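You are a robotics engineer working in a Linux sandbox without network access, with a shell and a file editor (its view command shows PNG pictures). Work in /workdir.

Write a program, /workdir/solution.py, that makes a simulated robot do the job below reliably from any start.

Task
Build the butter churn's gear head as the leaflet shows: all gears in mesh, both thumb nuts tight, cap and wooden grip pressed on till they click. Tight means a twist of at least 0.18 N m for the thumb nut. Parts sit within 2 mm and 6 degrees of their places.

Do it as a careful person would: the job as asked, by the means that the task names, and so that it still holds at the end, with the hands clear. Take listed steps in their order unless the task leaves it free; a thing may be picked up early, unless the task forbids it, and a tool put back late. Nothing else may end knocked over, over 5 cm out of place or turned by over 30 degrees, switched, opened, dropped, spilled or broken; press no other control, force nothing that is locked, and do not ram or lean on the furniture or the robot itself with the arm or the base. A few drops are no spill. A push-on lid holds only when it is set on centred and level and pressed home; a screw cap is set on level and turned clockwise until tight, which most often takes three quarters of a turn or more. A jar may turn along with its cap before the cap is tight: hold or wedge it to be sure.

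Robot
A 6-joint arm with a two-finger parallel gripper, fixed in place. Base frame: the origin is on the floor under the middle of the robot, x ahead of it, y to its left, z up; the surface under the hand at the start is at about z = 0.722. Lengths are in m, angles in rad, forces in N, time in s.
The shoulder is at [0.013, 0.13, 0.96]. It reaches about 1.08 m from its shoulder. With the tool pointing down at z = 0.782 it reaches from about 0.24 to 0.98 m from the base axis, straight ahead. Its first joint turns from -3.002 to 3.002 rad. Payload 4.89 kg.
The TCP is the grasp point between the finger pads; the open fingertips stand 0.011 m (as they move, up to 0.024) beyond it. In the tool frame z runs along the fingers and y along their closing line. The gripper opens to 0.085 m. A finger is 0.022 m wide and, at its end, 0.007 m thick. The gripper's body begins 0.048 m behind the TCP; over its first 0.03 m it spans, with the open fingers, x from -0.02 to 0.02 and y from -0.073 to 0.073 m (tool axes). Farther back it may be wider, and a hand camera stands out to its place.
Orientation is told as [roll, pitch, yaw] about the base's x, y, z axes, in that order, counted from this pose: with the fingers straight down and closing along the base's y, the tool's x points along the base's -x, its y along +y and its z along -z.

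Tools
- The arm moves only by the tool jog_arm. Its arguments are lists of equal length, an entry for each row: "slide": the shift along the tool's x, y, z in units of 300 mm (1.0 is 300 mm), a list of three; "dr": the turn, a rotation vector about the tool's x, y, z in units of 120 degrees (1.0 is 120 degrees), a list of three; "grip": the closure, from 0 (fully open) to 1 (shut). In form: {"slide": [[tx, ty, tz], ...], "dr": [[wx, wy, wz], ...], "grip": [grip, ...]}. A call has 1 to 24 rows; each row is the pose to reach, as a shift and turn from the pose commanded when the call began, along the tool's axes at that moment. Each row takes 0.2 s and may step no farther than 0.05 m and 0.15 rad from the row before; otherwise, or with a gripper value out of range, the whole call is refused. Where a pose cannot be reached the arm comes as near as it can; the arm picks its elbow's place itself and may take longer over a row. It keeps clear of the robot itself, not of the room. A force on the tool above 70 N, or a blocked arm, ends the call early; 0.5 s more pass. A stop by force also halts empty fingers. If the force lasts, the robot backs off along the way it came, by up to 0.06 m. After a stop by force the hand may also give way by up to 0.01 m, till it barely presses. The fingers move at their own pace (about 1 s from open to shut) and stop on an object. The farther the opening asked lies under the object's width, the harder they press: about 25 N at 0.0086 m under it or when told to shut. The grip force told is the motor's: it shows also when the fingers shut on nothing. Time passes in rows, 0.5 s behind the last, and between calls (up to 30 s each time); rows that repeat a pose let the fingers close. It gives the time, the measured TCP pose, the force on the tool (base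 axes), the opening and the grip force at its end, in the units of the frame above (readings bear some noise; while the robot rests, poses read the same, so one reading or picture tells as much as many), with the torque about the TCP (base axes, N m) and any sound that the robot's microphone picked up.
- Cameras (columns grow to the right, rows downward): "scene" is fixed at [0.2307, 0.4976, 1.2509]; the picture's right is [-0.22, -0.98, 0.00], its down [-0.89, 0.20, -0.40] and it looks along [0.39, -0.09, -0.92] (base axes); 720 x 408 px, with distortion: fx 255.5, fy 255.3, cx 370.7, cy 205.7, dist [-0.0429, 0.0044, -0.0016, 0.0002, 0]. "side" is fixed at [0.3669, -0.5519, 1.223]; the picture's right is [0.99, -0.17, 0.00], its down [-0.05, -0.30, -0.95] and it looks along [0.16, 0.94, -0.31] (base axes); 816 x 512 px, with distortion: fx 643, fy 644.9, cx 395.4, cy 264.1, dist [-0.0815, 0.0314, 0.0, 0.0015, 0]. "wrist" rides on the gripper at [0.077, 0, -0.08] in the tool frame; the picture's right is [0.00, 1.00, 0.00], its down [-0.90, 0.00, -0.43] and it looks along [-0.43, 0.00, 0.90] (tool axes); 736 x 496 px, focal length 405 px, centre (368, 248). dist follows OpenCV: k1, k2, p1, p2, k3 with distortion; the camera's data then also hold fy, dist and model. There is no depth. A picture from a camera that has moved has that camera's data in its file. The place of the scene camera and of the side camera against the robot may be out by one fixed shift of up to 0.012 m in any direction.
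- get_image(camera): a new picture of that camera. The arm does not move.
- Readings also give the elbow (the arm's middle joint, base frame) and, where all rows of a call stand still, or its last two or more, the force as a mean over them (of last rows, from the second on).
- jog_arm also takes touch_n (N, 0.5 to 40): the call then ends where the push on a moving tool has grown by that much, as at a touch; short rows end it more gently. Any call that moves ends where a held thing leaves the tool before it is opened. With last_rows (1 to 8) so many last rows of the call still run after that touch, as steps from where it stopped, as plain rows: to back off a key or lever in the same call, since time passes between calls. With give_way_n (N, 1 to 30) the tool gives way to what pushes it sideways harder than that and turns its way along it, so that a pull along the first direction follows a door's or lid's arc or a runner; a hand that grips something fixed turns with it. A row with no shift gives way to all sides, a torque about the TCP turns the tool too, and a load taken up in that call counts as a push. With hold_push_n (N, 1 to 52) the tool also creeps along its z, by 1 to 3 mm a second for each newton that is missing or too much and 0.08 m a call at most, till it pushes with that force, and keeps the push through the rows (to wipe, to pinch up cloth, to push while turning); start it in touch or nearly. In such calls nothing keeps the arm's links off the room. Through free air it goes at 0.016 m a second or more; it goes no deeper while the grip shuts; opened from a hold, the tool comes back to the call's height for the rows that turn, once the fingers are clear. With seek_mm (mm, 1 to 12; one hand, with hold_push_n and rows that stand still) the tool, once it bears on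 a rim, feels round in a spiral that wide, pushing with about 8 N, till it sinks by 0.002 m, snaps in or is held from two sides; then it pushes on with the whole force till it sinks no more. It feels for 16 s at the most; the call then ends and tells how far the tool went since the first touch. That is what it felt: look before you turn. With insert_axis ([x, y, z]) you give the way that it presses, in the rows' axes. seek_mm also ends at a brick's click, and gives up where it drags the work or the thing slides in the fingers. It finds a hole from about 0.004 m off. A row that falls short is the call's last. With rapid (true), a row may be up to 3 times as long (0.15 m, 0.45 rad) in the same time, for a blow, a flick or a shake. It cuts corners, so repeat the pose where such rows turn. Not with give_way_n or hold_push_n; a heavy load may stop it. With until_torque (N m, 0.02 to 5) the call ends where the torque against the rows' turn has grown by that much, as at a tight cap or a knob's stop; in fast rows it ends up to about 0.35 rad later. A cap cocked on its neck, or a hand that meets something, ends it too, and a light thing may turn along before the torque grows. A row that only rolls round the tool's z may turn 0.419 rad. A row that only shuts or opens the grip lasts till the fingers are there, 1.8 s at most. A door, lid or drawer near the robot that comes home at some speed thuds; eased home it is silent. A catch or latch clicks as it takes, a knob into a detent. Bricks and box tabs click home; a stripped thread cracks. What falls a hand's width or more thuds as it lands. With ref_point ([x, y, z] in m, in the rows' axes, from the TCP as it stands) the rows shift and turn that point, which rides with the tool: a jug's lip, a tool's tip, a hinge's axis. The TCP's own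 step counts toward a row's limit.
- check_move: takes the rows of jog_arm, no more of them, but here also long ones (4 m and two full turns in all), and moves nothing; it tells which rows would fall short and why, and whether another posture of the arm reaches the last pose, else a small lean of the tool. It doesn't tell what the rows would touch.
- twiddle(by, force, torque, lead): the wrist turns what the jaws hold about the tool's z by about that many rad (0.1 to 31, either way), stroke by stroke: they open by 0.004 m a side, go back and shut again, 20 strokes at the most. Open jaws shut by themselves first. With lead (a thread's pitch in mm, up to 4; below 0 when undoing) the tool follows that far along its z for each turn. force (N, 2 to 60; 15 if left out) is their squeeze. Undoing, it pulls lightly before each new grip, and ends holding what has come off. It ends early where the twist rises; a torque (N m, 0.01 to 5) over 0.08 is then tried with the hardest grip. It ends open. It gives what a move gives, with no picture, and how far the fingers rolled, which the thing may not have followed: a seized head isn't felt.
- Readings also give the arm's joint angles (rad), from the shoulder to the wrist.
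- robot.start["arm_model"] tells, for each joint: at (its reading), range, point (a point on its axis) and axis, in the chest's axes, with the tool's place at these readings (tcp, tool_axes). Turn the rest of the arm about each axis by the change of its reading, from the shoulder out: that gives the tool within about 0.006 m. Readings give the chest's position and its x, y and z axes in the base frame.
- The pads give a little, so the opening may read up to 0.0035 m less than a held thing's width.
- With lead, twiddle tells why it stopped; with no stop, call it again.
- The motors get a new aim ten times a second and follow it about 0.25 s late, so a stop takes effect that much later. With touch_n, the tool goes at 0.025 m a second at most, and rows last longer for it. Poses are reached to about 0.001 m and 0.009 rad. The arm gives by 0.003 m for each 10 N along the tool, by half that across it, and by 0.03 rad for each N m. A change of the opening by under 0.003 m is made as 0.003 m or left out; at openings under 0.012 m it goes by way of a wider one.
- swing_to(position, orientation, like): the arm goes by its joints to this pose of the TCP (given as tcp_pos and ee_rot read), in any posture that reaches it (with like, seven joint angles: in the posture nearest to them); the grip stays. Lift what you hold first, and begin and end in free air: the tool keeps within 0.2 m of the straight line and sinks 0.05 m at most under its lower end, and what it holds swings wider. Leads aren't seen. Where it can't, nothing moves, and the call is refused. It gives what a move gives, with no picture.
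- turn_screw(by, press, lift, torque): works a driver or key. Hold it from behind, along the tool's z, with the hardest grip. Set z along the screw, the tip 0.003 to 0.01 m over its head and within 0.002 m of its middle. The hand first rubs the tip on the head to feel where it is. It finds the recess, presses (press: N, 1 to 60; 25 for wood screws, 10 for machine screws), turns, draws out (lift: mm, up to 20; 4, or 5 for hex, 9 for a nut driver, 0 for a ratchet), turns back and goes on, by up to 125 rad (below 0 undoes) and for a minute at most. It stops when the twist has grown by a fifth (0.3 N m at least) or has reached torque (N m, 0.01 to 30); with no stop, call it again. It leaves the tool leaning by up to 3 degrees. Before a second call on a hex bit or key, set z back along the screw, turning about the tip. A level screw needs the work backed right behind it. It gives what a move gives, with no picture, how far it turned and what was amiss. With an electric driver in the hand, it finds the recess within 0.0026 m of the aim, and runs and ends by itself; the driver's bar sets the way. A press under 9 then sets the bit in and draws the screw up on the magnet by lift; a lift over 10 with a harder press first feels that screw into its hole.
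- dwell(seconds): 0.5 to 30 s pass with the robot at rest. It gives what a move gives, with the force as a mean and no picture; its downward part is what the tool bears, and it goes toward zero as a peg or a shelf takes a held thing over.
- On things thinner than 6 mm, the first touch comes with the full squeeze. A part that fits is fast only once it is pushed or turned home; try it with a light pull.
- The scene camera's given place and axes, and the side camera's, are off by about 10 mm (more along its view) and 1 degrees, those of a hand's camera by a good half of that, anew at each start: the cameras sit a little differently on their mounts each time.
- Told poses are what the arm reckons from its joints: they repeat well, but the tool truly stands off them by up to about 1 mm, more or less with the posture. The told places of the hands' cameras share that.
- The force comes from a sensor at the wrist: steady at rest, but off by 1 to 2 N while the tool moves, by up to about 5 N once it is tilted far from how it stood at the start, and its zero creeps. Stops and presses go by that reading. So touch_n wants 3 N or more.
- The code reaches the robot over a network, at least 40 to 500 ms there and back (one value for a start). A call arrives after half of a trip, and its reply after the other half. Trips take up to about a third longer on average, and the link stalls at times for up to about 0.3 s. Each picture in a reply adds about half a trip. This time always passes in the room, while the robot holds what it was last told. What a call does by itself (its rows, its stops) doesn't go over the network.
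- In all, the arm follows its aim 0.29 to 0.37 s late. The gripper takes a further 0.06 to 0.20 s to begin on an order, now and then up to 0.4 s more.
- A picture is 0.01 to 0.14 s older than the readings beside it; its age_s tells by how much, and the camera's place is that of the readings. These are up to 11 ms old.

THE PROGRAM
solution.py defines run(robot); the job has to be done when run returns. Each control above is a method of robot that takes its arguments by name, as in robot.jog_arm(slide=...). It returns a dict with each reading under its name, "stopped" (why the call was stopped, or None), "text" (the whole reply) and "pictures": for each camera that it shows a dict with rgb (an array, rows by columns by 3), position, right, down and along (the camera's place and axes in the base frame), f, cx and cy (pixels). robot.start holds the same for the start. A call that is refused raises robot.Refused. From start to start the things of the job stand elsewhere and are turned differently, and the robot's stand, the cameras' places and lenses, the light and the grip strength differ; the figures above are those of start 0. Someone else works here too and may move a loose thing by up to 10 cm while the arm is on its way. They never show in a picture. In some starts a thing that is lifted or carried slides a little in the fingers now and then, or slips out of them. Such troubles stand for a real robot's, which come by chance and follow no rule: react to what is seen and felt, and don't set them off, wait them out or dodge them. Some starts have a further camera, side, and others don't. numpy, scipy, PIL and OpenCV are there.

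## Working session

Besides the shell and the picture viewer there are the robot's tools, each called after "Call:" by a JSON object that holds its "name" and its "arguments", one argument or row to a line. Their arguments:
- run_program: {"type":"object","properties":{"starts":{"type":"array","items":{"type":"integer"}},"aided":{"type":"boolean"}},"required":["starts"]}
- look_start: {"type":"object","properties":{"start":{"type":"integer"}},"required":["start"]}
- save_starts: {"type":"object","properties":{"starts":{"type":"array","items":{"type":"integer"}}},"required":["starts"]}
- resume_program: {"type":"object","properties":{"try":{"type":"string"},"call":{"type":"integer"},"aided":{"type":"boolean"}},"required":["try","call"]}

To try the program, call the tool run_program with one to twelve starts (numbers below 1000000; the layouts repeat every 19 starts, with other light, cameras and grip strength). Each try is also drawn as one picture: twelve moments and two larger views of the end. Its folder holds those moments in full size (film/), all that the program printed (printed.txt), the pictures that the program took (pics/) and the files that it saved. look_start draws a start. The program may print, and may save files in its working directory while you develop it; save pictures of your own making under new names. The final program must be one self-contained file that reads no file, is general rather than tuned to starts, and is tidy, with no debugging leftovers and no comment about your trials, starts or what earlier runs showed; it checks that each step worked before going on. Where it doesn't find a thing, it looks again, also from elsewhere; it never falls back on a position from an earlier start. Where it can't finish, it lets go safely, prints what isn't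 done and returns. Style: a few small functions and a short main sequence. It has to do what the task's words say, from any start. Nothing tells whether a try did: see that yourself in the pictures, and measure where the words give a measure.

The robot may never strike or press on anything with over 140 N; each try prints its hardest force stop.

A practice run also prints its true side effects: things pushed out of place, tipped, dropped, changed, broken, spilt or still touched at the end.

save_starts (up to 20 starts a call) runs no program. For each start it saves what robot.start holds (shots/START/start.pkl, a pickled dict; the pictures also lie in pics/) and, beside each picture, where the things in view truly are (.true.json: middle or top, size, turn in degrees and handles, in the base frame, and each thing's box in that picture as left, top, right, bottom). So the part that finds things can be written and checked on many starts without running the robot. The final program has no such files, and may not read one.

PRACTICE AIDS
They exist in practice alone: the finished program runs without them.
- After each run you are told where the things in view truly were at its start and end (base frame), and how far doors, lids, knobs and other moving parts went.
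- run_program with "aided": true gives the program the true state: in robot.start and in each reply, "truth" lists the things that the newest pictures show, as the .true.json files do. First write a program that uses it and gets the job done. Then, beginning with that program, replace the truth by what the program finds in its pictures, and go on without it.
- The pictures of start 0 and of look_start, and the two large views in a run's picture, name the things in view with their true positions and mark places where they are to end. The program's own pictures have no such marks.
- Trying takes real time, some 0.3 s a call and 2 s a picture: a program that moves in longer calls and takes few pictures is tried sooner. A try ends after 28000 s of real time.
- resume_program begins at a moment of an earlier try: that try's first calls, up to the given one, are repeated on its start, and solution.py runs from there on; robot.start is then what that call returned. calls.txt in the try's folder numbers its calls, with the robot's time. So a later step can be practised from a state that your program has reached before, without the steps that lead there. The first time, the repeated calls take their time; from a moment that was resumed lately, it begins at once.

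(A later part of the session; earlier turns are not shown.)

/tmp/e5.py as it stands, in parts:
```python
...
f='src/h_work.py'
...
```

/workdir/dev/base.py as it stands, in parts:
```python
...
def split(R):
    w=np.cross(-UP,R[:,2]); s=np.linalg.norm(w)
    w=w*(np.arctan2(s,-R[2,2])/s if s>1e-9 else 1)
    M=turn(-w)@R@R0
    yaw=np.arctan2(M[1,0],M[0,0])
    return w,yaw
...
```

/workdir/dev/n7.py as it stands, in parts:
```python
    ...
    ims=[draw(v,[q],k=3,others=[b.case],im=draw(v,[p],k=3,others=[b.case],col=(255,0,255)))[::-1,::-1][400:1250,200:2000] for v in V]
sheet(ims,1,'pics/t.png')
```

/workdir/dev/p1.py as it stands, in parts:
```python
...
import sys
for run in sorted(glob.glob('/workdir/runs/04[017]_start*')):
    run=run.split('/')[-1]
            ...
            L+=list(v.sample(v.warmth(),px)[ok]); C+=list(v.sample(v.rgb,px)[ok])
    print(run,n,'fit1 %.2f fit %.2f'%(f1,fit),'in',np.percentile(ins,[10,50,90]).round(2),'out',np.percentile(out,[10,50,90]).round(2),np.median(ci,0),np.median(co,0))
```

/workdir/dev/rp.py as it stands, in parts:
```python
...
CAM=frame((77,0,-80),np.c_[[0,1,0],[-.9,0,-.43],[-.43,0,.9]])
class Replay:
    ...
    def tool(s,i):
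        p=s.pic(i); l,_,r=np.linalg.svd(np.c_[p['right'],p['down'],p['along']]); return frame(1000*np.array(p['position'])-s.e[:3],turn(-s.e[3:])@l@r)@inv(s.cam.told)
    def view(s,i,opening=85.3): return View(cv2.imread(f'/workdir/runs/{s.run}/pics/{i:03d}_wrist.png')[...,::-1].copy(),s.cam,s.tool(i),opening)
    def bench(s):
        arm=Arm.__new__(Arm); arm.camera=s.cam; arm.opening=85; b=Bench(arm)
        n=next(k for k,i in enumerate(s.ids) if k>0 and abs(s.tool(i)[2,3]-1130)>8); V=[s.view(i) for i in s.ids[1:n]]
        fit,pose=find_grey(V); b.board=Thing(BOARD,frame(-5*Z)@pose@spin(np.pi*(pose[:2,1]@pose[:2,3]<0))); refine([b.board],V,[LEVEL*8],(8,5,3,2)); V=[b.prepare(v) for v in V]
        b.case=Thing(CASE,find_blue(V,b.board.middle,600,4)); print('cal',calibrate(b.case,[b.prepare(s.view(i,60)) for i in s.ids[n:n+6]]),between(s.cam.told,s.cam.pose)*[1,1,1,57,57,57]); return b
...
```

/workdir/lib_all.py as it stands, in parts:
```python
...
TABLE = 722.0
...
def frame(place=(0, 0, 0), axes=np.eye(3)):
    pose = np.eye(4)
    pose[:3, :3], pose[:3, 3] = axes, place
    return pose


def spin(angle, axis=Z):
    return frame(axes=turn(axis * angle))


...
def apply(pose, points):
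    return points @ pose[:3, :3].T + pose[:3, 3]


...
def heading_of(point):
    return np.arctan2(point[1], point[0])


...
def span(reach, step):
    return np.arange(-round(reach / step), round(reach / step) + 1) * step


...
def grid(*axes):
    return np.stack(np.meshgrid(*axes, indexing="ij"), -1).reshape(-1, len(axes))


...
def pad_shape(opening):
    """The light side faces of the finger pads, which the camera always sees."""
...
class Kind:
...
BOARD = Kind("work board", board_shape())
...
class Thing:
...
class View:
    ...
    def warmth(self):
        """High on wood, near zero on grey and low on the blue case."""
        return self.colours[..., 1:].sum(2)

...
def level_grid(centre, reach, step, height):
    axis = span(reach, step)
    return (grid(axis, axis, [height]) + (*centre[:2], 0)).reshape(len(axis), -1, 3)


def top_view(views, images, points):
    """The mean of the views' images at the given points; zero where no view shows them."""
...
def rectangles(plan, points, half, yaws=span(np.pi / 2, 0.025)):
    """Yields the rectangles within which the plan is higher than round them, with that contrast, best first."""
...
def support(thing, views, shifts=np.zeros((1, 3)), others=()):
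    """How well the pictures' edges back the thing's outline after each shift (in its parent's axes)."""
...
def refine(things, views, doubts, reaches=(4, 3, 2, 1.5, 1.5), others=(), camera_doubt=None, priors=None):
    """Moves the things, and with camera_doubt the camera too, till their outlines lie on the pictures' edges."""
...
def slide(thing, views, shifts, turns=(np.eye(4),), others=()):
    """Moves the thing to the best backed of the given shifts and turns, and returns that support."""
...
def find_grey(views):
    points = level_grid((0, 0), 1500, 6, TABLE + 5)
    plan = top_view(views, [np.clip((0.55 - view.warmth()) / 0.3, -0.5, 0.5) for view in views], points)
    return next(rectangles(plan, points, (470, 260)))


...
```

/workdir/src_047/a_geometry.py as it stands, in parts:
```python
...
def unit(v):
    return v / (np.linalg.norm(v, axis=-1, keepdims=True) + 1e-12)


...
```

```bash
cd /workdir; cat src/f_parts.py
```

```text
# ---------------------------------------------------------------- finding the parts

def likeness(colours, kind):
    """How well colours suit the kind, from 0 to 1."""
    saturation = np.linalg.norm(kind.colour[1:])
    spread = np.array([0.75 if kind is PILLAR else 0.4, 0.07, 0.07]) + saturation * np.array([0.16, 0.2, 0.24])
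    misfit = (((colours - kind.colour) / spread) ** 2).sum(-1)
    if kind in (NUT, DOUBLE):
        misfit = np.minimum(misfit, (((colours - GLINT_OF_BRASS) / (0.5, 0.07, 0.15)) ** 2).sum(-1) + 0.5)
    return np.exp(-0.5 * misfit).astype(np.float32)


def has_colour(part, views):
    skin = 0.7 * apply(part.pose, part.kind.shape.skin) + 0.3 * part.middle
    colours = [np.median(view.sample(view.colours, view.project(skin)[None])[0], axis=0) for view in views]
    return likeness(np.array(colours), part.kind).max() > 0.1


def unexplained(part, views):
    """How much of an edge the views show within the part's outline where it has none, such as a bore."""
    energies = []
    for view in views:
        inside = cv2.erode(view.mask(apply(part.pose, part.kind.shape.skin)), np.ones((7, 7))) > view.covered
        gaps = cdist(np.argwhere(inside)[:, ::-1], view.edges(part)[1]).min(1, initial=9)
        energies += list(view.energy[inside][gaps > 3] ** 3)
    return sum(energies) / max(len(energies), 1)


def sure_support(kind):
    """The support at which such a part is surely there."""
    return 0.36 if kind.teeth else 0.62


def attitudes(kind, level):
    """The ways that a part may stand, or else lean, lie or stand on its head."""
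    if kind.ways == 2:
        yaws = span(0.12 if kind is CRANK else 0.04, 0.03)
        rolls = (0,) if level else (-np.pi / 2, -0.4, 0.4, np.pi / 2, np.pi)
        return [spin(end + yaw) @ spin(roll, X) for end, yaw, roll in grid((0, np.pi), yaws, rolls)]
    if level:
        return phases(kind)
    if kind.teeth:
        tilts = {0.15: 8, 0.3: 14, 0.45: 18, 0.6: 22, 0.8: 24, 1.57: 32, 2.1: 32, 2.3: 32, 2.8: 14, np.pi: 5}
    else:
        tilts = {0.3: 8, 0.6: 10, 0.9: 12, 1.25: 16, 1.55: 20} | ({} if kind in TUBES else {1.9: 16, 2.4: 10, np.pi: 1})
    return [spin(yaw) @ spin(tilt, Y) @ phase for tilt, directions in tilts.items() for yaw in circle(directions)
            for phase in (map(spin, circle(2) / kind.teeth) if kind.teeth else [np.eye(4)])]


def phases(kind):
    """Turns about the bore that show the teeth in every position."""
    return [spin(yaw) for yaw in (circle(28) / 4 if kind is DRIVE else circle(4) / kind.teeth if kind.teeth else [0])]


def polish(bench, part, views):
    """Fits the part's pose in full, and stands it level if it nearly is. Returns the support."""
    turning = 0.2 if part.kind.ways or part.kind.teeth else 1e-4
    slide(part, views, grid(span(2, 1), span(2, 1), span(2, 2)), phases(part.kind))
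    refine([part], views, [[3, 3, 3, 0.2, 0.2, turning]], (3, 2, 2, 1.5))
    if part.tilt > 0.05 and (part.kind.teeth or part.kind in (GRIP, PILLAR)):
        pivot = part.kind.middle * (not part.kind.teeth)
        leans = [frame(pivot, turn(lean)) @ frame(-pivot) for lean in grid(span(0.12, 0.04), span(0.12, 0.04), [0])]
        slide(part, views, grid(*[span(0.7 if part.kind.teeth else 1.4, 0.7)] * 3), leans)
        slide(part, views, np.zeros((1, 3)), phases(part.kind))
        refine([part], views, [[3, 3, 3, 0.2, 0.2, turning]], (3, 2, 2, 1.5))
    level = bench.settle(Thing(part.kind, part.pose @ frame(axes=turn(swing(Z, part.pose[2, :3])))))
    if part.tilt < 0.15 and abs(level.pose[2, 3] - part.pose[2, 3]) < 4:
        refine([level], views, [[3, 3, 1, 0.005, 0.005, turning]], (2, 1.5))
        if support(level, views) > 0.94 * support(part, views):
            part.pose = level.pose
    return support(part, views)[0] * (not bench.buries(part))


def likely_fits(bench, kind, spot, views, level):
    """The best backed poses of such a part near the spot, each with its support."""
    reach = max(9, kind.size.max() / (8 if kind.ways == 2 else 3) * (kind.teeth == 0))
    flat = np.ptp(bench.floor(spot[:3, 3] + grid(span(24, 8), span(24, 8), [0]))) == 0
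    shifts = grid(span(reach, 1.5), span(9 if kind.ways == 2 else reach, 1.5), [0] if flat else [-8, -4, 0]) @ spot[:3, :3].T
    trials = [bench.settle(Thing(kind, spot @ way @ frame(-kind.middle))) for way in attitudes(kind, level)]
    scores = [slide(trial, views, shifts) for trial in trials]
    best = [trials[k] for k in np.argsort(scores)[::-1][:2 if level else 10 if kind is CAP else 4]]
    if kind.teeth and not level:    # a wheel looks the same from both sides
        best += [Thing(kind, trial.pose @ frame(8 * Z) @ spin(np.pi, X)) for trial in best[:2]]
    return [(polish(bench, trial, views), trial) for trial in best]


def views_of(point, views, count=3):
    """The nearest views that show the point and its surroundings."""
    patch = point + grid((-12, 0, 12), (-12, 0, 12), [0])
    showing = [view for view in views if view.shows(view.project(patch)).mean() > 0.7]
    return sorted(showing, key=lambda view: np.linalg.norm(view.pose[:3, 3] - point))[:count]


def spots(bench, kind, views, points, busy):
    """Places whose look and size suit the kind, best first."""
    beyond_board = (abs(apply(inv(bench.board.pose), points)[..., :2]) - (470, 260)).max(2)
    if kind is BRIDGE:
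        plan = np.minimum(top_view(views, [view.energy * (view.warmth() < 0.4) for view in views], points + 4 * Z), 0.45)
        return rectangles(-plan * (busy > 0) * (abs(beyond_board) > 16), points, (114, 14))
    plan = likeness(top_view(views, [view.colours for view in views], points), kind) * (busy > 0)
    plan += 0.5 * top_view(views, [likeness(view.colours, kind) for view in views], points)
    if kind is CRANK:
        return rectangles(plan * (busy > 0), points, (55, 10.5))
    if kind is GRIP:
        plan = cv2.GaussianBlur(plan, (0, 0), 3) * busy + 0.2 * plan * (busy > 0) * (beyond_board < -8)
        return rectangles(plan, points, (15, 15), [0])
    return rectangles(plan * (busy + 0.15 * (busy > 0) * (kind is not PINION)), points, np.full(2, 0.42 * kind.size[0]), [0])


def identify(bench, kind, spot, views, thorough=False):
    """The part of that kind at the spot and how sure that is, 1 being quite sure; 0 if none is there."""
    sure, fits = sure_support(kind), likely_fits(bench, kind, spot, views, True)
    score, part = max(fits, key=lambda fit: fit[0])
    if thorough or score < sure or kind is GRIP or kind.ways != 2 and np.ptp(bench.floor(apply(part.pose, kind.shape.skin))) > 0:
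        fits += likely_fits(bench, kind, spot, views, False)
        score, part = max(fits, key=lambda fit: fit[0] - 0.02 * fit[1].tilt - (0 if kind.teeth else unexplained(fit[1], views)))
    likely = score > 0.72 * sure and has_colour(part, views) and not any(map(part.overlaps, bench.all_parts()))
    return likely * score / sure, part


def search(bench, kind, count, views, points, busy):
    """Up to that many parts of the kind that the views show."""
    found = []
    for _, (contrast, spot) in zip(range(count + 4 + 18 // len(bench.missing())), spots(bench, kind, views, points, busy)):
        near = views_of(spot[:3, 3], views)
        if sum(score > 1 for score, _ in found) >= count or contrast < 0.005:
            break
        score, part = identify(bench, kind, spot, near) if len(near) > 1 else (0, None)
        if score:
            same = [fit for fit in found if part.overlaps(fit[1])]
            found = [fit for fit in found if fit not in same] + [max([(score, part), *same], key=lambda fit: fit[0])]
    return [part for _, part in sorted(found, key=lambda fit: -fit[0])[:count]]


def scan(bench, views, centre, reach, on_top=False):
    """Adds the missing parts that the views show within reach of the centre, beside the known ones or on top of them."""
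    points = level_grid(centre, reach, 2, TABLE + 200 * on_top)
    points[..., 2] = np.maximum(TABLE + 20, bench.floor(points) + 9)
    on_table = (abs(apply(inv(bench.board.pose), points)[..., :2] + (0, 150)) < (545, 295)).all(2)
    busy = top_view(views, [view.busyness() for view in views], points) * on_table
    for kind, count in Counter(bench.missing()).items():
        for view, thing in product(views, bench.parts if on_top else bench.all_parts()):
            view.ignore(thing)
        bench.parts += search(bench, kind, count, views, points, busy)


def recheck(bench, views):
    """Measures the known parts that the views show anew, and forgets those that are gone."""
    for part in list(bench.parts):
        near = views_of(part.middle, views)
        if len(near) > 1:
            seen = Thing(part.kind, part.pose)
            if polish(bench, seen, near) > 0.8 * sure_support(part.kind) and has_colour(seen, near):
                part.pose = seen.pose
            else:
                bench.parts.remove(part)


def locate(bench, kind):
    """A loose part of the kind, with close pictures that show it where it lies now."""
    for _ in range(4):
        if not bench.loose(kind):
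            views = survey(bench)
            recheck(bench, views)
            scan(bench, views, apply(bench.board.pose, -110 * Y), 600)
        if not bench.loose(kind):
            scan(bench, two_views(bench, bench.case.middle, 280), bench.case.middle, 140, on_top=True)
        if bench.loose(kind):
            part = min(bench.loose(kind), key=lambda part: np.linalg.norm(part.middle - bench.case.middle))
            bench.arm.set_opening(WIDE_OPEN)
            views = two_views(bench, part.middle)
            bench.parts.remove(part)
            recheck(bench, views)
            spot = frame(part.middle, turn(Z * heading_of(part.pose[:3, 0]) * (kind.ways == 2)))
            score, seen = identify(bench, kind, spot, views, thorough=True)
            if score:
                bench.parts.append(seen)
            if bench.missing():
                scan(bench, views, part.middle, 160)
            if score:
                return seen, views
        bench.detour = next(bench.detours)
    raise Trouble(f"the {kind.name} is nowhere to be seen")
```

```bash
cd /workdir; cat > dev/p2.py <<'EOF'
from rp import *
import sys
rows=[]
for run in ['047_start1019','047_start1024','041_start1014','047_start1020']:
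    R=Replay(run,told=CAM)
    n=next((k for k,i in enumerate(R.ids) if k>0 and abs(R.tool(i)[2,3]-1130)>8),len(R.ids)); V=[R.view(i) for i in R.ids[1:n]]
    print(run,[round(heading_of(v.tool[:3,3]),2) for v in V])
    ims=[]
    for m in (1,4,len(V)):
        views=V[:m]
        points = level_grid((0, 0), 1500, 6, TABLE + 5)
        plan = top_view(views, [np.clip((0.55 - view.warmth()) / 0.3, -0.5, 0.5) for view in views], points)
        fit,pose=next(rectangles(plan, points, (470, 260)))
        im=cv2.cvtColor(((plan+0.5)*255).astype(np.uint8),cv2.COLOR_GRAY2BGR)
        c=apply(pose,np.array([[470,260,0],[-470,260,0],[-470,-260,0],[470,-260,0.]]))
        cv2.polylines(im,[((c[:,1::-1]+1500)/6).astype(np.int32)],True,(0,0,255),1)
        cv2.putText(im,'%s %d %.2f'%(run[-4:],m,fit),(5,20),0,0.6,(0,255,0),2)
        ims.append(im)
    rows.append(np.hstack(ims))
cv2.imwrite('pics/t.png',np.vstack(rows[:3]))
EOF
./py dev/p2.py
```

```text
047_start1019 [np.float64(0.68), np.float64(1.04), np.float64(0.64), np.float64(0.24), np.float64(-0.12), np.float64(1.0), np.float64(0.6), np.float64(0.2), np.float64(0.9), np.float64(1.0), np.float64(0.6), np.float64(0.2), np.float64(-0.93), np.float64(1.0), np.float64(0.6), np.float64(0.2), np.float64(0.83), np.float64(0.84), np.float64(0.6), np.float64(0.2)]
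047_start1024 [np.float64(-0.04), np.float64(-0.03), np.float64(-0.42), np.float64(-0.82), np.float64(-0.84), np.float64(0.06), np.float64(-0.34), np.float64(-0.74), np.float64(0.75), np.float64(1.04), np.float64(0.64), np.float64(0.24)]
041_start1014 [np.float64(-0.15), np.float64(0.12), np.float64(-0.29), np.float64(-0.69), np.float64(-0.95), np.float64(1.04), np.float64(0.64), np.float64(0.24)]
047_start1020 [np.float64(0.74), np.float64(1.13), np.float64(0.73), np.float64(0.33)]
```

View /workdir/pics/t.png

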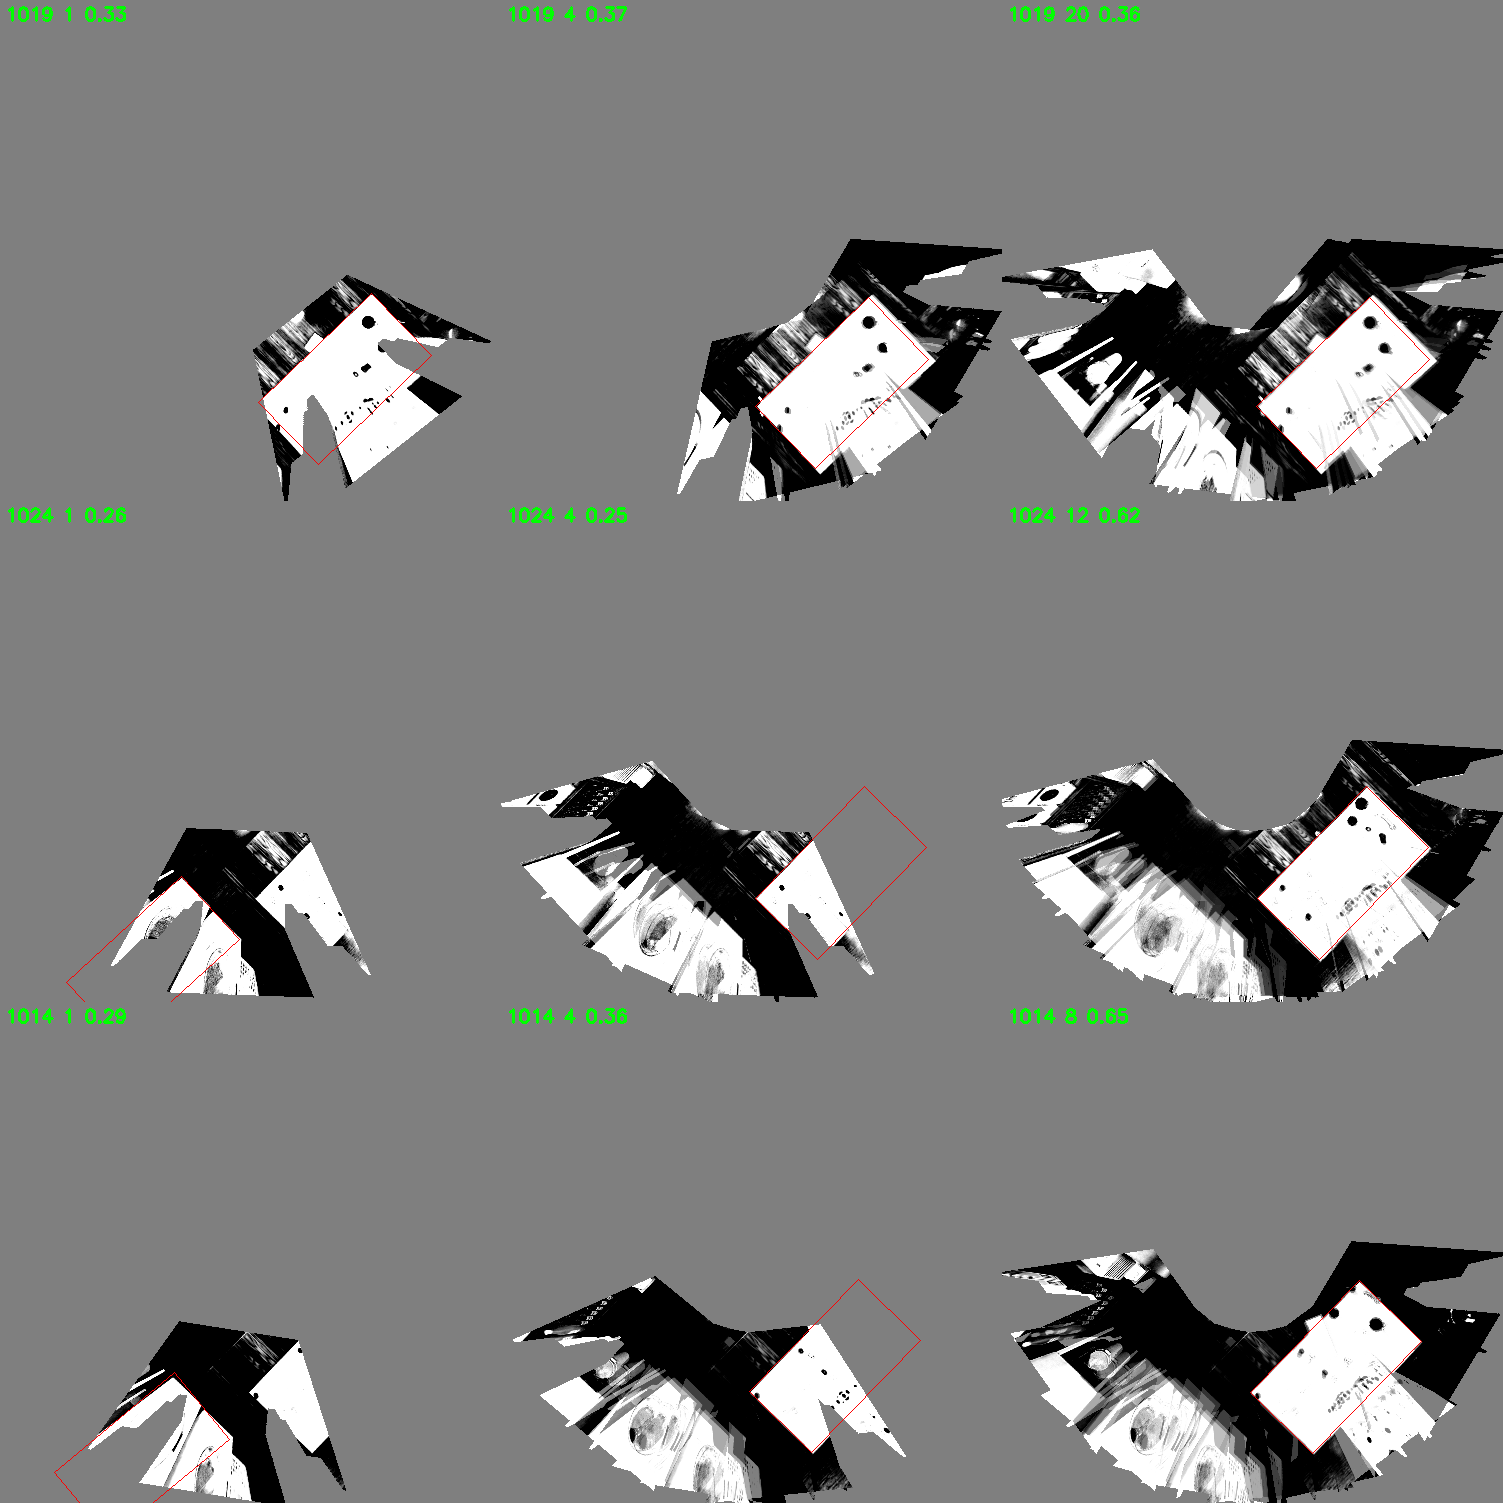

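```bash
cd /workdir; grep -n "BOARD\|LEAFLET" src/*.py | grep -v e_bench; ls runs | tr '\n' ' ' | fold -w 200; ls shots | tr '\n' ' '; cat runs/047_start1019/printed.txt; cat runs/047_start1019/pics/003_wrist.json
```

```text
src/b_shapes.py:227:BOARD = Kind("work board", board_shape())
src/b_shapes.py:228:LEAFLET = Kind("leaflet", Shape().box((-213, 0, 0), (213, 8, 302), False))
src/b_shapes.py:229:LEAFLET_ON_BOARD = frame((0, 64, 9)) @ spin(-0.47, X)
src/b_shapes.py:230:BRIDGE_ON_BOARD = frame((290, -60, 21))
src/h_work.py:66:        return [(0, bench.board.pose @ BRIDGE_ON_BOARD @ spin(end)) for end in (0, np.pi)]
002_start1 003_start0 004_start0 005_start0 006_start13 007_start9 008_start0 008_start1 008_start2 008_start3 008_start4 008_start5 008_start6 008_start7 008_start8 008_start9 009_start10 009_start11
 009_start12 009_start13 009_start14 009_start15 009_start16 009_start17 009_start18 010_start8 011_start8 012_start8 013_start8 014_start8 015_start19 015_start31 016_start20 016_start21 016_start22 
016_start23 016_start24 016_start25 016_start26 016_start27 016_start28 016_start38 017_start29 017_start30 017_start32 017_start33 017_start34 017_start35 017_start36 017_start37 017_start50 018_star
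t23 019_start23 019_start28 019_start29 019_start30 020_start7 020_start8 021_start7 021_start8 022_start57 022_start58 022_start59 022_start60 022_start61 022_start62 022_start66 022_start67 022_star
t68 022_start69 022_start70 022_start75 023_start79 023_start80 023_start81 023_start85 023_start86 023_start88 023_start89 023_start90 023_start91 023_start92 023_start93 023_start94 024_start86 025_
start0 026_start90 027_start90 028_start104 028_start105 028_start107 028_start113 028_start98 028_start99 029_start107 030_start107 031_start107 032_start107 033_start107 034_start116 034_start117 03
4_start136 034_start155 035_start120 035_start126 035_start127 035_start129 035_start131 035_start174 036_start133 036_start134 036_start135 036_start138 036_start140 036_start141 037_start193 037_sta
rt194 037_start199 037_start201 037_start204 037_start206 038_start215 038_start216 038_start217 038_start221 039_start215 039_start216 039_start217 040_start1007 040_start1008 040_start1009 040_start
1010 040_start1011 040_start1012 041_start1013 041_start1014 041_start1015 041_start1016 041_start1017 041_start1018 042_start1017 043_start1017 044_start1017 045_start1017 046_start1017 047_start1019
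 047_start1020 047_start1021 047_start1022 047_start1023 047_start1024 0 1 10 11 12 13 14 15 16 17 18 2 3 4 5 6 7 8 9 Stopped: the work board is not in sight. Not done: wide bush, pinion, pinion, double gear, drive gear, pillar, pillar, collar, collar, bridge, thumb nut, thumb nut, crank, wooden grip, axle cap.
{"position": [0.352, 0.2833, 1.1976], "right": [-0.622, 0.783, 0.0014], "down": [0.6486, 0.5142, 0.5611], "along": [0.4387, 0.3499, -0.8277], "f": 404.6, "cx": 368.0, "cy": 248.0, "age_s": 0.05}
```

Call:
{"name": "look_start", "arguments": {
  "start": 1019
}}

```text
time: 0.0
tcp_pos: [0.4818, 0.3846, 1.0333]
ee_rot: [0.0, 0.0, 0.0]
ft_force: [0.0, 0.0, 0.0]
moment: [0.0, 0.0, 0.0]
gripper_width: 0.0851
grasp_force: 0.0
joint angles: [0.503, 0.182, 0.0, 1.655, 1.836, 1.571, 0.501]
elbow: [0.1239, 0.0431, 1.3781]
chest position: [-0.0001, 0.0001, 0.9598]
chest axes: [[1.0, 0.0002, 0.0], [-0.0002, 1.0, 0.0], [0.0, 0.0, 1.0]]
pictures: runs/048_start1019/pics/000_scene.png, runs/048_start1019/pics/000_wrist.png, runs/048_start1019/pics/000_side.png
```

View /workdir/runs/048_start1019/pics/000_wrist.png

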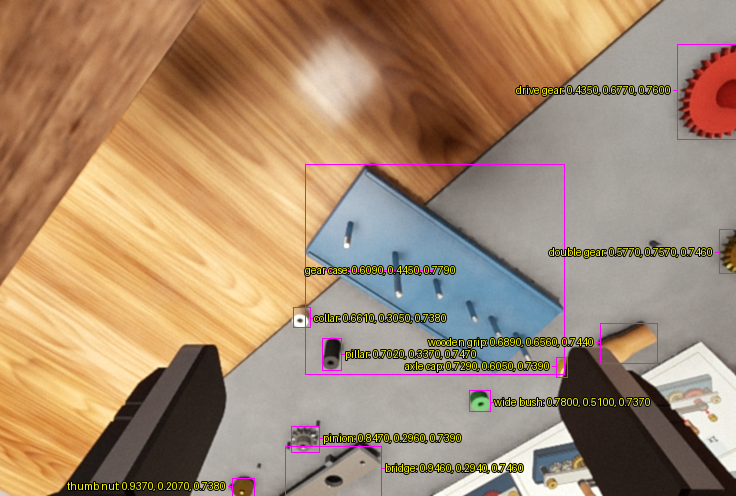

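View /workdir/runs/048_start1019/pics/000_scene.png

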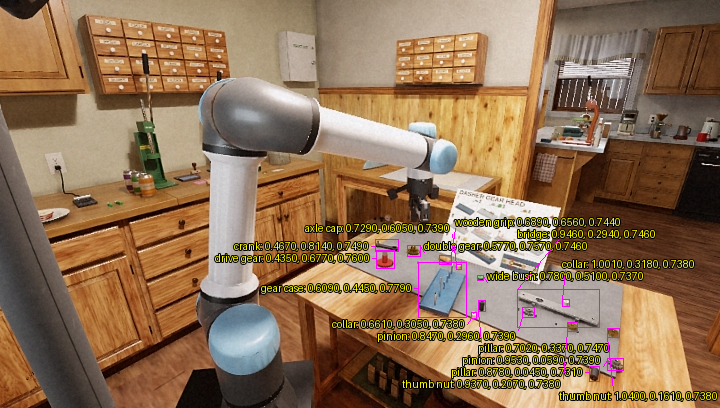

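```bash
cd /workdir; cat src/b_shapes.py | sed -n 150,260p; ls shots/12 runs/009_start12 runs/015_start31 runs/017_start50 runs/022_start69 runs/023_start88 runs/028_start107 runs/035_start126
```

```text
def pad_shape(opening):
    """The light side faces of the finger pads, which the camera always sees."""
    pads, tip = Shape(), finger_length(opening)
    for s in (-1, 1):
        inner, outer = s * (opening / 2 + 1.75), s * (opening / 2 + 6.85)
        corners = [(11, inner, tip - 36.9), (11, inner, tip - 2.3), (11, outer, tip - 2.3), (11, outer, tip - 36.9)]
        for k in range(4):
            pads.line(corners[k - 1], corners[k])
    return pads.box((0, 0, 0), (1, 1, 1), False)


PLATE = 21.0
STUD_A, AXLE, PIN_3, PIN_4, PIN_5, STUD_B = -104.9, -52.9, -2.5, 40.3, 70.6, 104.9
PIN_TOPS = {STUD_A: 71.5, AXLE: 99.2, PIN_3: 51.5, PIN_4: 51.5, PIN_5: 51.5, STUD_B: 71.5}
CRANK_ARM = 82.0
GRIP_ON_CRANK = frame((CRANK_ARM, 0, 11.7))


def case_shape():
    case = Shape().box((-125, -52, 0), (125, 52, PLATE), False)
    for x, top in PIN_TOPS.items():
        case.lathe((PLATE, 3), (top - 1, 3), x=x).block((top - 1, 3), (top, 2), x=x)
    return case


def board_shape():
    """The work board with its pegs and the two blocks that the bridge lies on."""
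    board = Shape(6).box((-470, -260, 0), (470, 260, 9))
    for x in (223, 353):
        board.box((x - 6, -83, 9), (x + 6, -37, 21), False)
    for x, y in (-232, -72), (187, -132), (242, -132), (302, -132), (362, -132):
        board.box((x - 3, y - 3, 9), (x + 3, y + 3, 19), False)
    board.skin = np.vstack([board.points, board.skin[board.skin[:, 2] > 9]])
    return board


def tube(radius, height):
    return Shape().lathe((0, radius), (height, radius)).ring(height, BORE).ring(0, BORE)


@dataclass(eq=False)
class Waist:
    """A place where a part can be gripped. The fingers close along the y of its pose."""
    pose: np.ndarray
    width: float
    length: float         # along z, over which the pads may bear
    ways: int = 0


@dataclass(eq=False)
class Kind:
    name: str
    shape: Shape
    width: float = 0      # across the place where it is gripped
    band: tuple = ()      # the heights between which the pads may bear
    colour: tuple = ()    # as View.colours tells it
    ways: int = 0         # in how many turns it can be gripped; 0 for any
    teeth: int = 0

    @cached_property
    def size(self):
        return np.ptp(self.shape.skin, axis=0)

    @cached_property
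    def middle(self):
        return self.shape.skin.min(0) + self.size / 2

    @cached_property
    def waists(self):
        """The usual place to grip it, and one for when it lies badly: a gear's rim or a round part's two ends."""
        usual = Waist(frame((self.middle[0] * (self is CRANK), 0, np.mean(self.band))), self.width, np.ptp(self.band), self.ways)
        if self.teeth:
            return [usual, Waist(frame(4 * Z), self.size[0], 8)]
        return [usual] if self.ways else [usual, Waist(frame(self.middle, np.c_[Y, Z, X]), self.size[2], 9)]


BOARD = Kind("work board", board_shape())
LEAFLET = Kind("leaflet", Shape().box((-213, 0, 0), (213, 8, 302), False))
LEAFLET_ON_BOARD = frame((0, 64, 9)) @ spin(-0.47, X)
BRIDGE_ON_BOARD = frame((290, -60, 21))
CASE = Kind("gear case", case_shape())
BUSH = Kind("wide bush", tube(11, 11), 22, (0, 11), (-0.2, -0.65, 0.6))
COLLAR = Kind("collar", tube(8, 14), 16, (0, 14), (0.45, -0.03, 0.03))
PILLAR = Kind("pillar", tube(9, 32), 18, (0, 32), (-1.35, 0.07, 0.03))
PINION = Kind("pinion", Shape().gear(12).lathe((8, 9), (17, 9)).ring(17, BORE), 18, (8, 17), (-0.2, 0.03, 0.05), teeth=12)
DOUBLE = Kind("double gear", Shape().gear(22).block((8, 17.4), (22, 17.4)).lathe((22, 10), (31, 10)).ring(31, BORE),
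              20, (22, 31), (-0.9, 0.4, 1.15), teeth=22)
DRIVE = Kind("drive gear", Shape().gear(28).lathe((8, 11.3), (44.5, 11.3)).box((-7.3, -7.3, 44.5), (7.3, 7.3, 57))
             .square(57, 3.7), 14.6, (44, 57), (-0.75, 1.3, 0.2), 4, 28)
SQUARE = Kind("drive gear's square", Shape(1).box((-7.3, -7.3, 44.5), (7.3, 7.3, 57)).square(57, 3.7))
BRIDGE = Kind("bridge", Shape(3).box((-119, -19, 0), (119, 19, 6)).ring(6, 3.5, STUD_A).ring(6, 3.5, STUD_B)
              .ring(6, 12.1, AXLE), 38, (0, 6), (0.25, 0.03, 0.05), 2)
NUT = Kind("thumb nut", Shape().lathe((0, 6.7), (5, 6.7)).lathe((5, 13.5), (14, 13.5)).ring(14, BORE).ring(0, BORE),
           27, (5, 14), (-0.7, 0.32, 1.03))
CRANK = Kind("crank", Shape().lathe((0, 16), (12, 16)).square(12, 7.8).box((12, -8.5, 0), (74, 8.5, 10.5))
             .lathe((0, 11.7), (11.7, 11.7), x=CRANK_ARM).lathe((11.7, 4), (35, 4), x=CRANK_ARM),
             17, (0, 10.5), (-0.85, 0.07, 0.04), 2)
CAP = Kind("axle cap", Shape().lathe((0, 11), (12.5, 11)).lathe((12.5, 11), (17, 5), rings=False).ring(0, BORE),
           22, (0, 12.5), (0.15, 0.08, 0.95))
GRIP = Kind("wooden grip", Shape().lathe((0, 11), (24, 10.9), (35.3, 13.4), (46, 13.3), (52, 6.8), rings=False)
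            .ring(0, 11).ring(0, 4.4).ring(46, 13.3).ring(52, 6.8), 26.8, (35.5, 45.5), (-0.25, 0.39, 0.6))
GLINT_OF_BRASS = (0.2, 0, 0.38)
TUBES = BUSH, COLLAR, PILLAR
KIT = [DRIVE, DOUBLE, CRANK, GRIP, BUSH, CAP, NUT, NUT, COLLAR, COLLAR, BRIDGE, PINION, PINION, PILLAR, PILLAR]


@dataclass(eq=False)
class Thing:
    kind: Kind
    pose: np.ndarray
runs/009_start12:
calls.txt
film.png
printed.txt
shots.pkl
solution.py

runs/015_start31:
calls.txt
film.png
parts.pkl
printed.txt
shots.pkl
solution.py
state.pkl

runs/017_start50:
calls.txt
film.png
printed.txt
shots.pkl
solution.py
state.pkl

runs/022_start69:
calls.txt
film.png
log.txt
printed.txt
solution.py
state_102.pkl
state_132.pkl
state_158.pkl
state_22.pkl
state_75.pkl

runs/023_start88:
calls.txt
film.png
log.txt
printed.txt
solution.py
state_102.pkl
state_129.pkl
state_161.pkl
state_191.pkl
state_218.pkl
state_22.pkl
state_247.pkl
state_273.pkl
state_299.pkl
state_328.pkl
state_371.pkl
state_418.pkl
state_506.pkl
state_545.pkl
state_75.pkl

runs/028_start107:
calls.txt
film.png
log.txt
printed.txt
solution.py
state_102.pkl
state_130.pkl
state_158.pkl
state_195.pkl
state_22.pkl
state_222.pkl
state_253.pkl
state_281.pkl
state_307.pkl
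state_336.pkl
state_379.pkl
state_426.pkl
state_479.pkl
state_519.pkl
state_75.pkl

runs/035_start126:
calls.txt
film
film.png
log.txt
pics
printed.txt
solution.py
state_120.pkl
state_147.pkl
state_175.pkl
state_205.pkl
state_233.pkl
state_262.pkl
state_289.pkl
state_315.pkl
state_368.pkl
state_38.pkl
state_413.pkl
state_460.pkl
state_495.pkl
state_537.pkl
state_555.pkl
state_592.pkl
state_597.pkl
state_93.pkl

shots/12:
pics
start.pkl
```

```bash
cd /workdir; cat > dev/p3.py <<'EOF'
from rp import *
import sys
rows=[]
def plan_of(views,pose,step=2,hx=560,hy=380,z=9):
    pts=(grid(span(hy,step),span(hx,step),[z])[:,[1,0,2]]).reshape(len(span(hy,step)),-1,3)
    P=apply(pose,pts)
    return np.dstack([top_view(views,[v.rgb[...,k].astype(np.float32) for v in views],P) for k in (2,1,0)]),top_view(views,[v.warmth() for v in views],P)
ims=[]
for run in sorted(glob.glob('/workdir/runs/04[017]_start*'))+['/workdir/runs/035_start126']:
    run=run.split('/')[-1]
    R=Replay(run,told=CAM)
    n=next((k for k,i in enumerate(R.ids) if k>0 and abs(R.tool(i)[2,3]-1130)>8),len(R.ids)); V=[R.view(i) for i in R.ids[1:n]]
    fit,pose=find_grey(V)
    board=Thing(BOARD,frame(-5*Z)@pose@spin(np.pi*(pose[:2,1]@pose[:2,3]<0))); 
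    rgb,w=plan_of(V[-3:],board.pose)
    xs=span(560,2); ys=span(380,2)
    def edge(prof,ax):
        d=np.gradient(prof); return ax[np.argmin(d)],ax[np.argmax(d)]
    w=np.clip(w,0.3,0.6)
    ex=edge(np.median(w[(ys>-200)&(ys<100)],0),xs)
    ey=[edge(np.median(w[:,sel],1),ys) for sel in ((xs>-450)&(xs<-330),(xs>330)&(xs<450))]
    print(run,int(run.split('start')[1])%19,'fit %.2f'%fit,board.pose[:2,3].round(),round(np.degrees(heading_of(board.pose[:3,1])),1),'x',ex,'y',ey,'size',ex[1]-ex[0],[b-a for a,b in ey])
    if run[-4:] in('1019','t126','1020','1007'): 
        im=rgb[::-1].astype(np.uint8).copy(); cv2.putText(im,run,(5,20),0,0.6,(0,255,0),2); ims.append(im)
cv2.imwrite('pics/t.png',np.vstack([np.hstack(ims[:2]),np.hstack(ims[2:])]))
EOF
./py dev/p3.py 2>&1 | sed 's/np.float64//g'
```

```text
040_start1007 0 fit 0.68 [702. 636.] 45.6 x (np.int64(-470), np.int64(464)) y [(np.int64(-262), np.int64(-248)), (np.int64(-262), np.int64(256))] size 934 [np.int64(14), np.int64(518)]
040_start1008 1 fit 0.68 [738. 462.] 45.6 x (np.int64(-464), np.int64(462)) y [(np.int64(-262), np.int64(252)), (np.int64(-262), np.int64(250))] size 926 [np.int64(514), np.int64(512)]
040_start1009 2 fit 0.69 [654. 480.] 45.6 x (np.int64(-464), np.int64(462)) y [(np.int64(-260), np.int64(254)), (np.int64(-270), np.int64(248))] size 926 [np.int64(514), np.int64(518)]
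040_start1010 3 fit 0.69 [708. 492.] 44.2 x (np.int64(-468), np.int64(458)) y [(np.int64(-266), np.int64(248)), (np.int64(-260), np.int64(262))] size 926 [np.int64(514), np.int64(522)]
040_start1011 4 fit 0.71 [726. 516.] 44.2 x (np.int64(-458), np.int64(466)) y [(np.int64(-258), np.int64(-196)), (np.int64(-262), np.int64(246))] size 924 [np.int64(62), np.int64(508)]
040_start1012 5 fit 0.63 [630. 492.] 45.6 x (np.int64(-474), np.int64(472)) y [(np.int64(-260), np.int64(-380)), (np.int64(-262), np.int64(262))] size 946 [np.int64(-120), np.int64(524)]
041_start1013 6 fit 0.71 [612. 522.] 45.6 x (np.int64(-472), np.int64(466)) y [(np.int64(-260), np.int64(-200)), (np.int64(-268), np.int64(250))] size 938 [np.int64(60), np.int64(518)]
041_start1014 7 fit 0.65 [690. 504.] 45.6 x (np.int64(-464), np.int64(470)) y [(np.int64(-260), np.int64(258)), (np.int64(-260), np.int64(262))] size 934 [np.int64(518), np.int64(522)]
041_start1015 8 fit 0.64 [672. 534.] 45.6 x (np.int64(-470), np.int64(468)) y [(np.int64(-260), np.int64(260)), (np.int64(-270), np.int64(256))] size 938 [np.int64(520), np.int64(526)]
041_start1016 9 fit 0.66 [666. 504.] 44.2 x (np.int64(-462), np.int64(462)) y [(np.int64(-266), np.int64(246)), (np.int64(-256), np.int64(254))] size 924 [np.int64(512), np.int64(510)]
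041_start1017 10 fit 0.70 [600. 594.] 44.2 x (np.int64(-466), np.int64(470)) y [(np.int64(-266), np.int64(254)), (np.int64(-258), np.int64(262))] size 936 [np.int64(520), np.int64(520)]
041_start1018 11 fit 0.68 [642. 462.] 45.6 x (np.int64(-466), np.int64(468)) y [(np.int64(-262), np.int64(-350)), (np.int64(-268), np.int64(254))] size 934 [np.int64(-88), np.int64(522)]
047_start1019 12 fit 0.36 [798. 546.] 44.2 x (np.int64(-502), np.int64(-558)) y [(np.int64(-258), np.int64(-178)), (np.int64(-266), np.int64(280))] size -56 [np.int64(80), np.int64(546)]
047_start1020 13 fit 0.66 [636. 558.] 45.6 x (np.int64(-472), np.int64(466)) y [(np.int64(-266), np.int64(260)), (np.int64(-262), np.int64(258))] size 938 [np.int64(526), np.int64(520)]
047_start1021 14 fit 0.66 [786. 528.] 47.0 x (np.int64(-462), np.int64(460)) y [(np.int64(-258), np.int64(250)), (np.int64(-264), np.int64(244))] size 922 [np.int64(508), np.int64(508)]
047_start1022 15 fit 0.70 [678. 444.] 45.6 x (np.int64(-468), np.int64(464)) y [(np.int64(-254), np.int64(-348)), (np.int64(-260), np.int64(252))] size 932 [np.int64(-94), np.int64(512)]
047_start1023 16 fit 0.69 [696. 648.] 45.6 x (np.int64(-464), np.int64(462)) y [(np.int64(-260), np.int64(-226)), (np.int64(-270), np.int64(242))] size 926 [np.int64(34), np.int64(512)]
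047_start1024 17 fit 0.62 [732. 546.] 45.6 x (np.int64(-474), np.int64(470)) y [(np.int64(-262), np.int64(-242)), (np.int64(-264), np.int64(264))] size 944 [np.int64(20), np.int64(528)]
035_start126 12 fit 0.62 [780. 528.] 42.7 x (np.int64(-460), np.int64(460)) y [(np.int64(-262), np.int64(250)), (np.int64(-254), np.int64(252))] size 920 [np.int64(512), np.int64(506)]
```

View /workdir/pics/t.png

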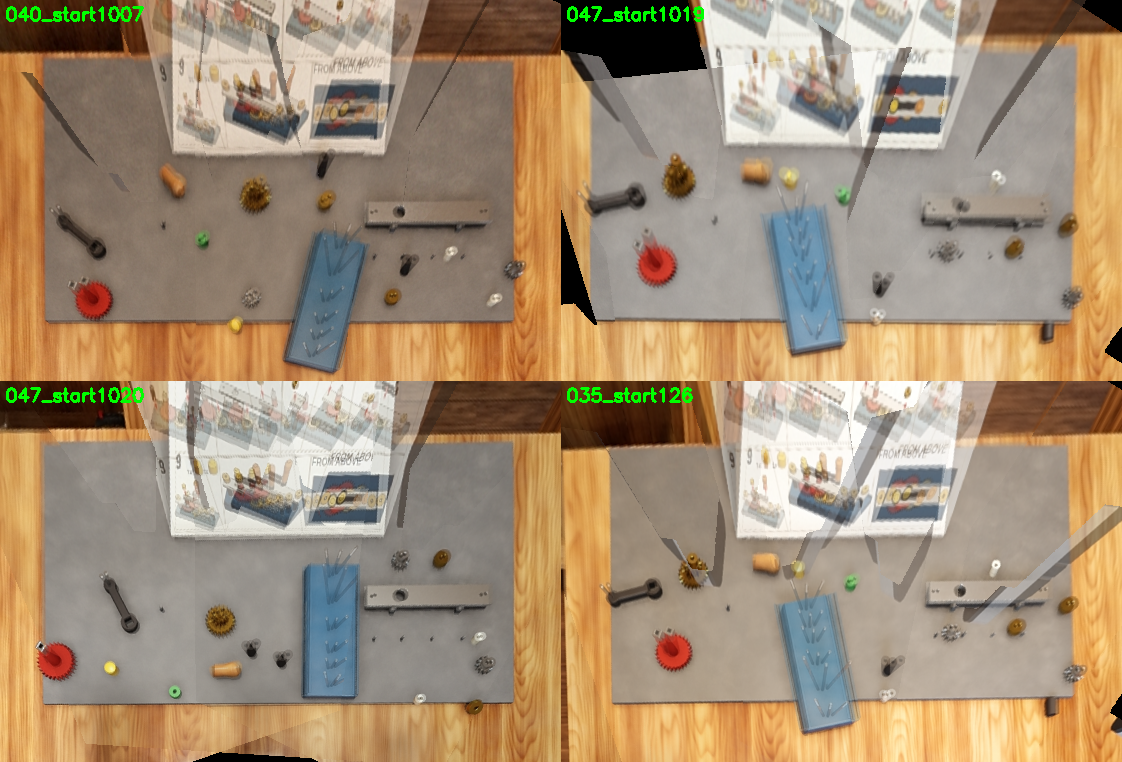

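```bash
cd /workdir; cat > dev/p4.py <<'EOF'
from rp import *
import sys
def find_grey2(views,hs=span(30,10)):
    fits=[]
    for h in hs:
        points = level_grid((0, 0), 1500, 6, TABLE + 5+h)
        plan = top_view(views, [np.clip((0.55 - view.warmth()) / 0.3, -0.5, 0.5) for view in views], points)
        fits.append((*next(rectangles(plan, points, (470, 260))),h))
    return fits
for run in sorted(glob.glob('/workdir/runs/04[017]_start*'))[int(sys.argv[1]):]:
    run=run.split('/')[-1]
    R=Replay(run,told=CAM.copy())
    n=next((k for k,i in enumerate(R.ids) if k>0 and abs(R.tool(i)[2,3]-1130)>8),len(R.ids)); V=[R.view(i) for i in R.ids[1:n]]
    if n>15: V=V[:4]
    t=time.time()
    fits=find_grey2(V)
    fit,pose,h=max(fits,key=lambda f:f[0])
    board=Thing(BOARD,frame(-5*Z)@pose@spin(np.pi*(pose[:2,1]@pose[:2,3]<0))); 
    print(run,[round(float(f[0]),2) for f in fits],h,round(time.time()-t,1),end=' ')
    cam=V[0].camera
    pads=Thing(Kind("pads", pad_shape(85.3)), np.eye(4), True)
    sight = unit(11 * X + 5 * Z - cam.pose[:3, 3])
    slide(pads, V[::2], grid(span(20, 0.6), span(20, 0.6), span(24, 3)) @ [Y, np.cross(Y, sight), sight])
    refine([pads], V, [[3] * 3 + [1e-4] * 3])
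    print('pads',(pads.pose[:3,3]@np.array([Y, np.cross(Y, sight), sight]).T).round(1), support(pads,V).round(2),end=' ')
    if n<15:
        cam.pose=cam.told; b=R.bench()
    else: print()
EOF
grep -n "^import\|^from" dev/lib.py src/a_geometry.py; sed -i '2i import time' dev/p4.py; ./py dev/p4.py 0 2>&1 | sed 's/np.float64//g'
```

```text
dev/lib.py:2:import glob,os
dev/lib.py:5:from sheet import *
dev/lib.py:12:import pickle
src/a_geometry.py:6:import re
src/a_geometry.py:7:from collections import Counter
src/a_geometry.py:8:from contextlib import suppress
src/a_geometry.py:9:from dataclasses import dataclass
src/a_geometry.py:10:from functools import cache, cached_property
src/a_geometry.py:11:from itertools import cycle, product
src/a_geometry.py:13:import cv2
src/a_geometry.py:14:import numpy as np
src/a_geometry.py:15:from scipy.linalg import block_diag
src/a_geometry.py:16:from scipy.optimize import least_squares
src/a_geometry.py:17:from scipy.spatial.distance import cdist
src/a_geometry.py:18:from scipy.spatial.transform import Rotation
040_start1007 [0.39, 0.41, 0.54, 0.68, 0.65, 0.5, 0.41] 0 10.4 pads [ 2.4 -0.1 -2.7] [0.73] cal 0.655813070586293 [-1.59  0.62  3.69  0.11 -0.13  0.65]
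040_start1008 [0.41, 0.5, 0.64, 0.68, 0.56, 0.44, 0.39] 0 10.2 pads [5.  2.7 3.7] [0.72] cal 0.5811999183357914 [-4.21  2.35 -2.91  0.22 -0.13  0.67]
040_start1009 [0.42, 0.5, 0.63, 0.69, 0.56, 0.46, 0.42] 0 10.3 pads [-7.2  2.8  7.2] [0.83] cal 0.4695783750869231 [ 7.27  2.16 -7.12  0.18 -0.04  0.15]
040_start1010 [0.4, 0.45, 0.59, 0.69, 0.64, 0.51, 0.4] 0 10.0 pads [0.8 1.8 3.2] [0.75] cal 0.5766096944668861 [-1.55  2.45 -3.71  0.41 -0.02 -0.72]
040_start1011 [0.44, 0.55, 0.69, 0.71, 0.58, 0.47, 0.42] 0 10.8 pads [1.  1.1 0.5] [0.83] cal 0.5474032989273901 [-1.86  0.66 -0.02 -0.46  0.33 -0.39]
040_start1012 [0.4, 0.41, 0.48, 0.63, 0.71, 0.62, 0.49] 10 10.7 pads [ 3.9 -8.9 -9.4] [0.61] cal 0.5697928755710341 [-3.67 -6.44 11.5  -0.35  0.08  0.44]
041_start1013 [0.41, 0.45, 0.58, 0.71, 0.68, 0.54, 0.45] 0 10.0 pads [ 2.7 -4.5 -2.7] [0.79] cal 0.6093844304830718 [-3.52 -3.76  4.22 -0.21  0.27 -0.19]
041_start1014 [0.38, 0.47, 0.58, 0.65, 0.6, 0.47, 0.39] 0 10.8 pads [-3.  -0.6 -8.7] [0.71] cal 0.6261474516130363 [ 3.35  2.    8.56 -0.1   0.03  0.44]
041_start1015 [0.41, 0.44, 0.52, 0.64, 0.66, 0.56, 0.44] 10 10.1 pads [ 1.5 -3.9 -1.9] [0.75] cal 0.592246127640786 [-2.05 -2.38  2.27  0.28 -0.   -0.45]
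041_start1016 [0.43, 0.56, 0.67, 0.66, 0.52, 0.43, 0.4] -10 10.2 pads [ 0.6  5.7 -3.5] [0.83] cal 0.5768317510121547 [-0.23  6.4   2.87 -0.29 -0.14  0.25]
041_start1017 [0.4, 0.44, 0.57, 0.7, 0.66, 0.52, 0.44] 0 10.0 pads [-4.8 -3.4 -0.1] [0.81] cal 0.586351026337915 [ 5.3  -2.6   1.28 -0.07 -0.24  0.08]
041_start1018 [0.39, 0.44, 0.57, 0.68, 0.63, 0.48, 0.4] 0 9.8 pads [ 1.4  1.6 -6.6] [0.86] cal 0.5706454456027759 [-2.03  2.02  5.25 -0.62  0.29 -0.1 ]
047_start1019 [0.33, 0.34, 0.35, 0.37, 0.48, 0.58, 0.56] 20 9.9 pads [  5.8  -3.  -11.5] [0.61] 
047_start1020 [0.41, 0.43, 0.52, 0.66, 0.67, 0.53, 0.44] 10 10.3 pads [ 3.3 -2.5  1.5] [0.78] cal 0.6231755554671685 [-3.44 -1.97 -0.89  0.22  0.25  0.34]
047_start1021 [0.45, 0.55, 0.66, 0.66, 0.52, 0.42, 0.39] -10 10.3 pads [-2.1  2.3  5.7] [0.78] cal 0.6031330380737623 [ 0.66  1.31 -5.3  -0.21  0.39 -0.56]
047_start1022 [0.44, 0.49, 0.62, 0.7, 0.6, 0.48, 0.43] 0 9.8 pads [ 4.  -5.4  0.7] [0.61] cal 0.5903315698768903 [-4.67 -4.34 -0.36 -0.38  0.27 -0.04]
047_start1023 [0.4, 0.51, 0.66, 0.69, 0.57, 0.45, 0.38] 0 9.3 pads [ 0.1 -2.   3.3] [0.82] cal 0.5763495252397142 [-0.81 -2.88 -2.05 -0.5   0.28 -0.22]
047_start1024 [0.39, 0.4, 0.48, 0.62, 0.68, 0.57, 0.44] 10 10.4 pads [ 2.6 -2.3 -2.7] [0.78] cal 0.5984989869126727 [-3.13 -0.17  3.09  0.47  0.35  0.17]
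```

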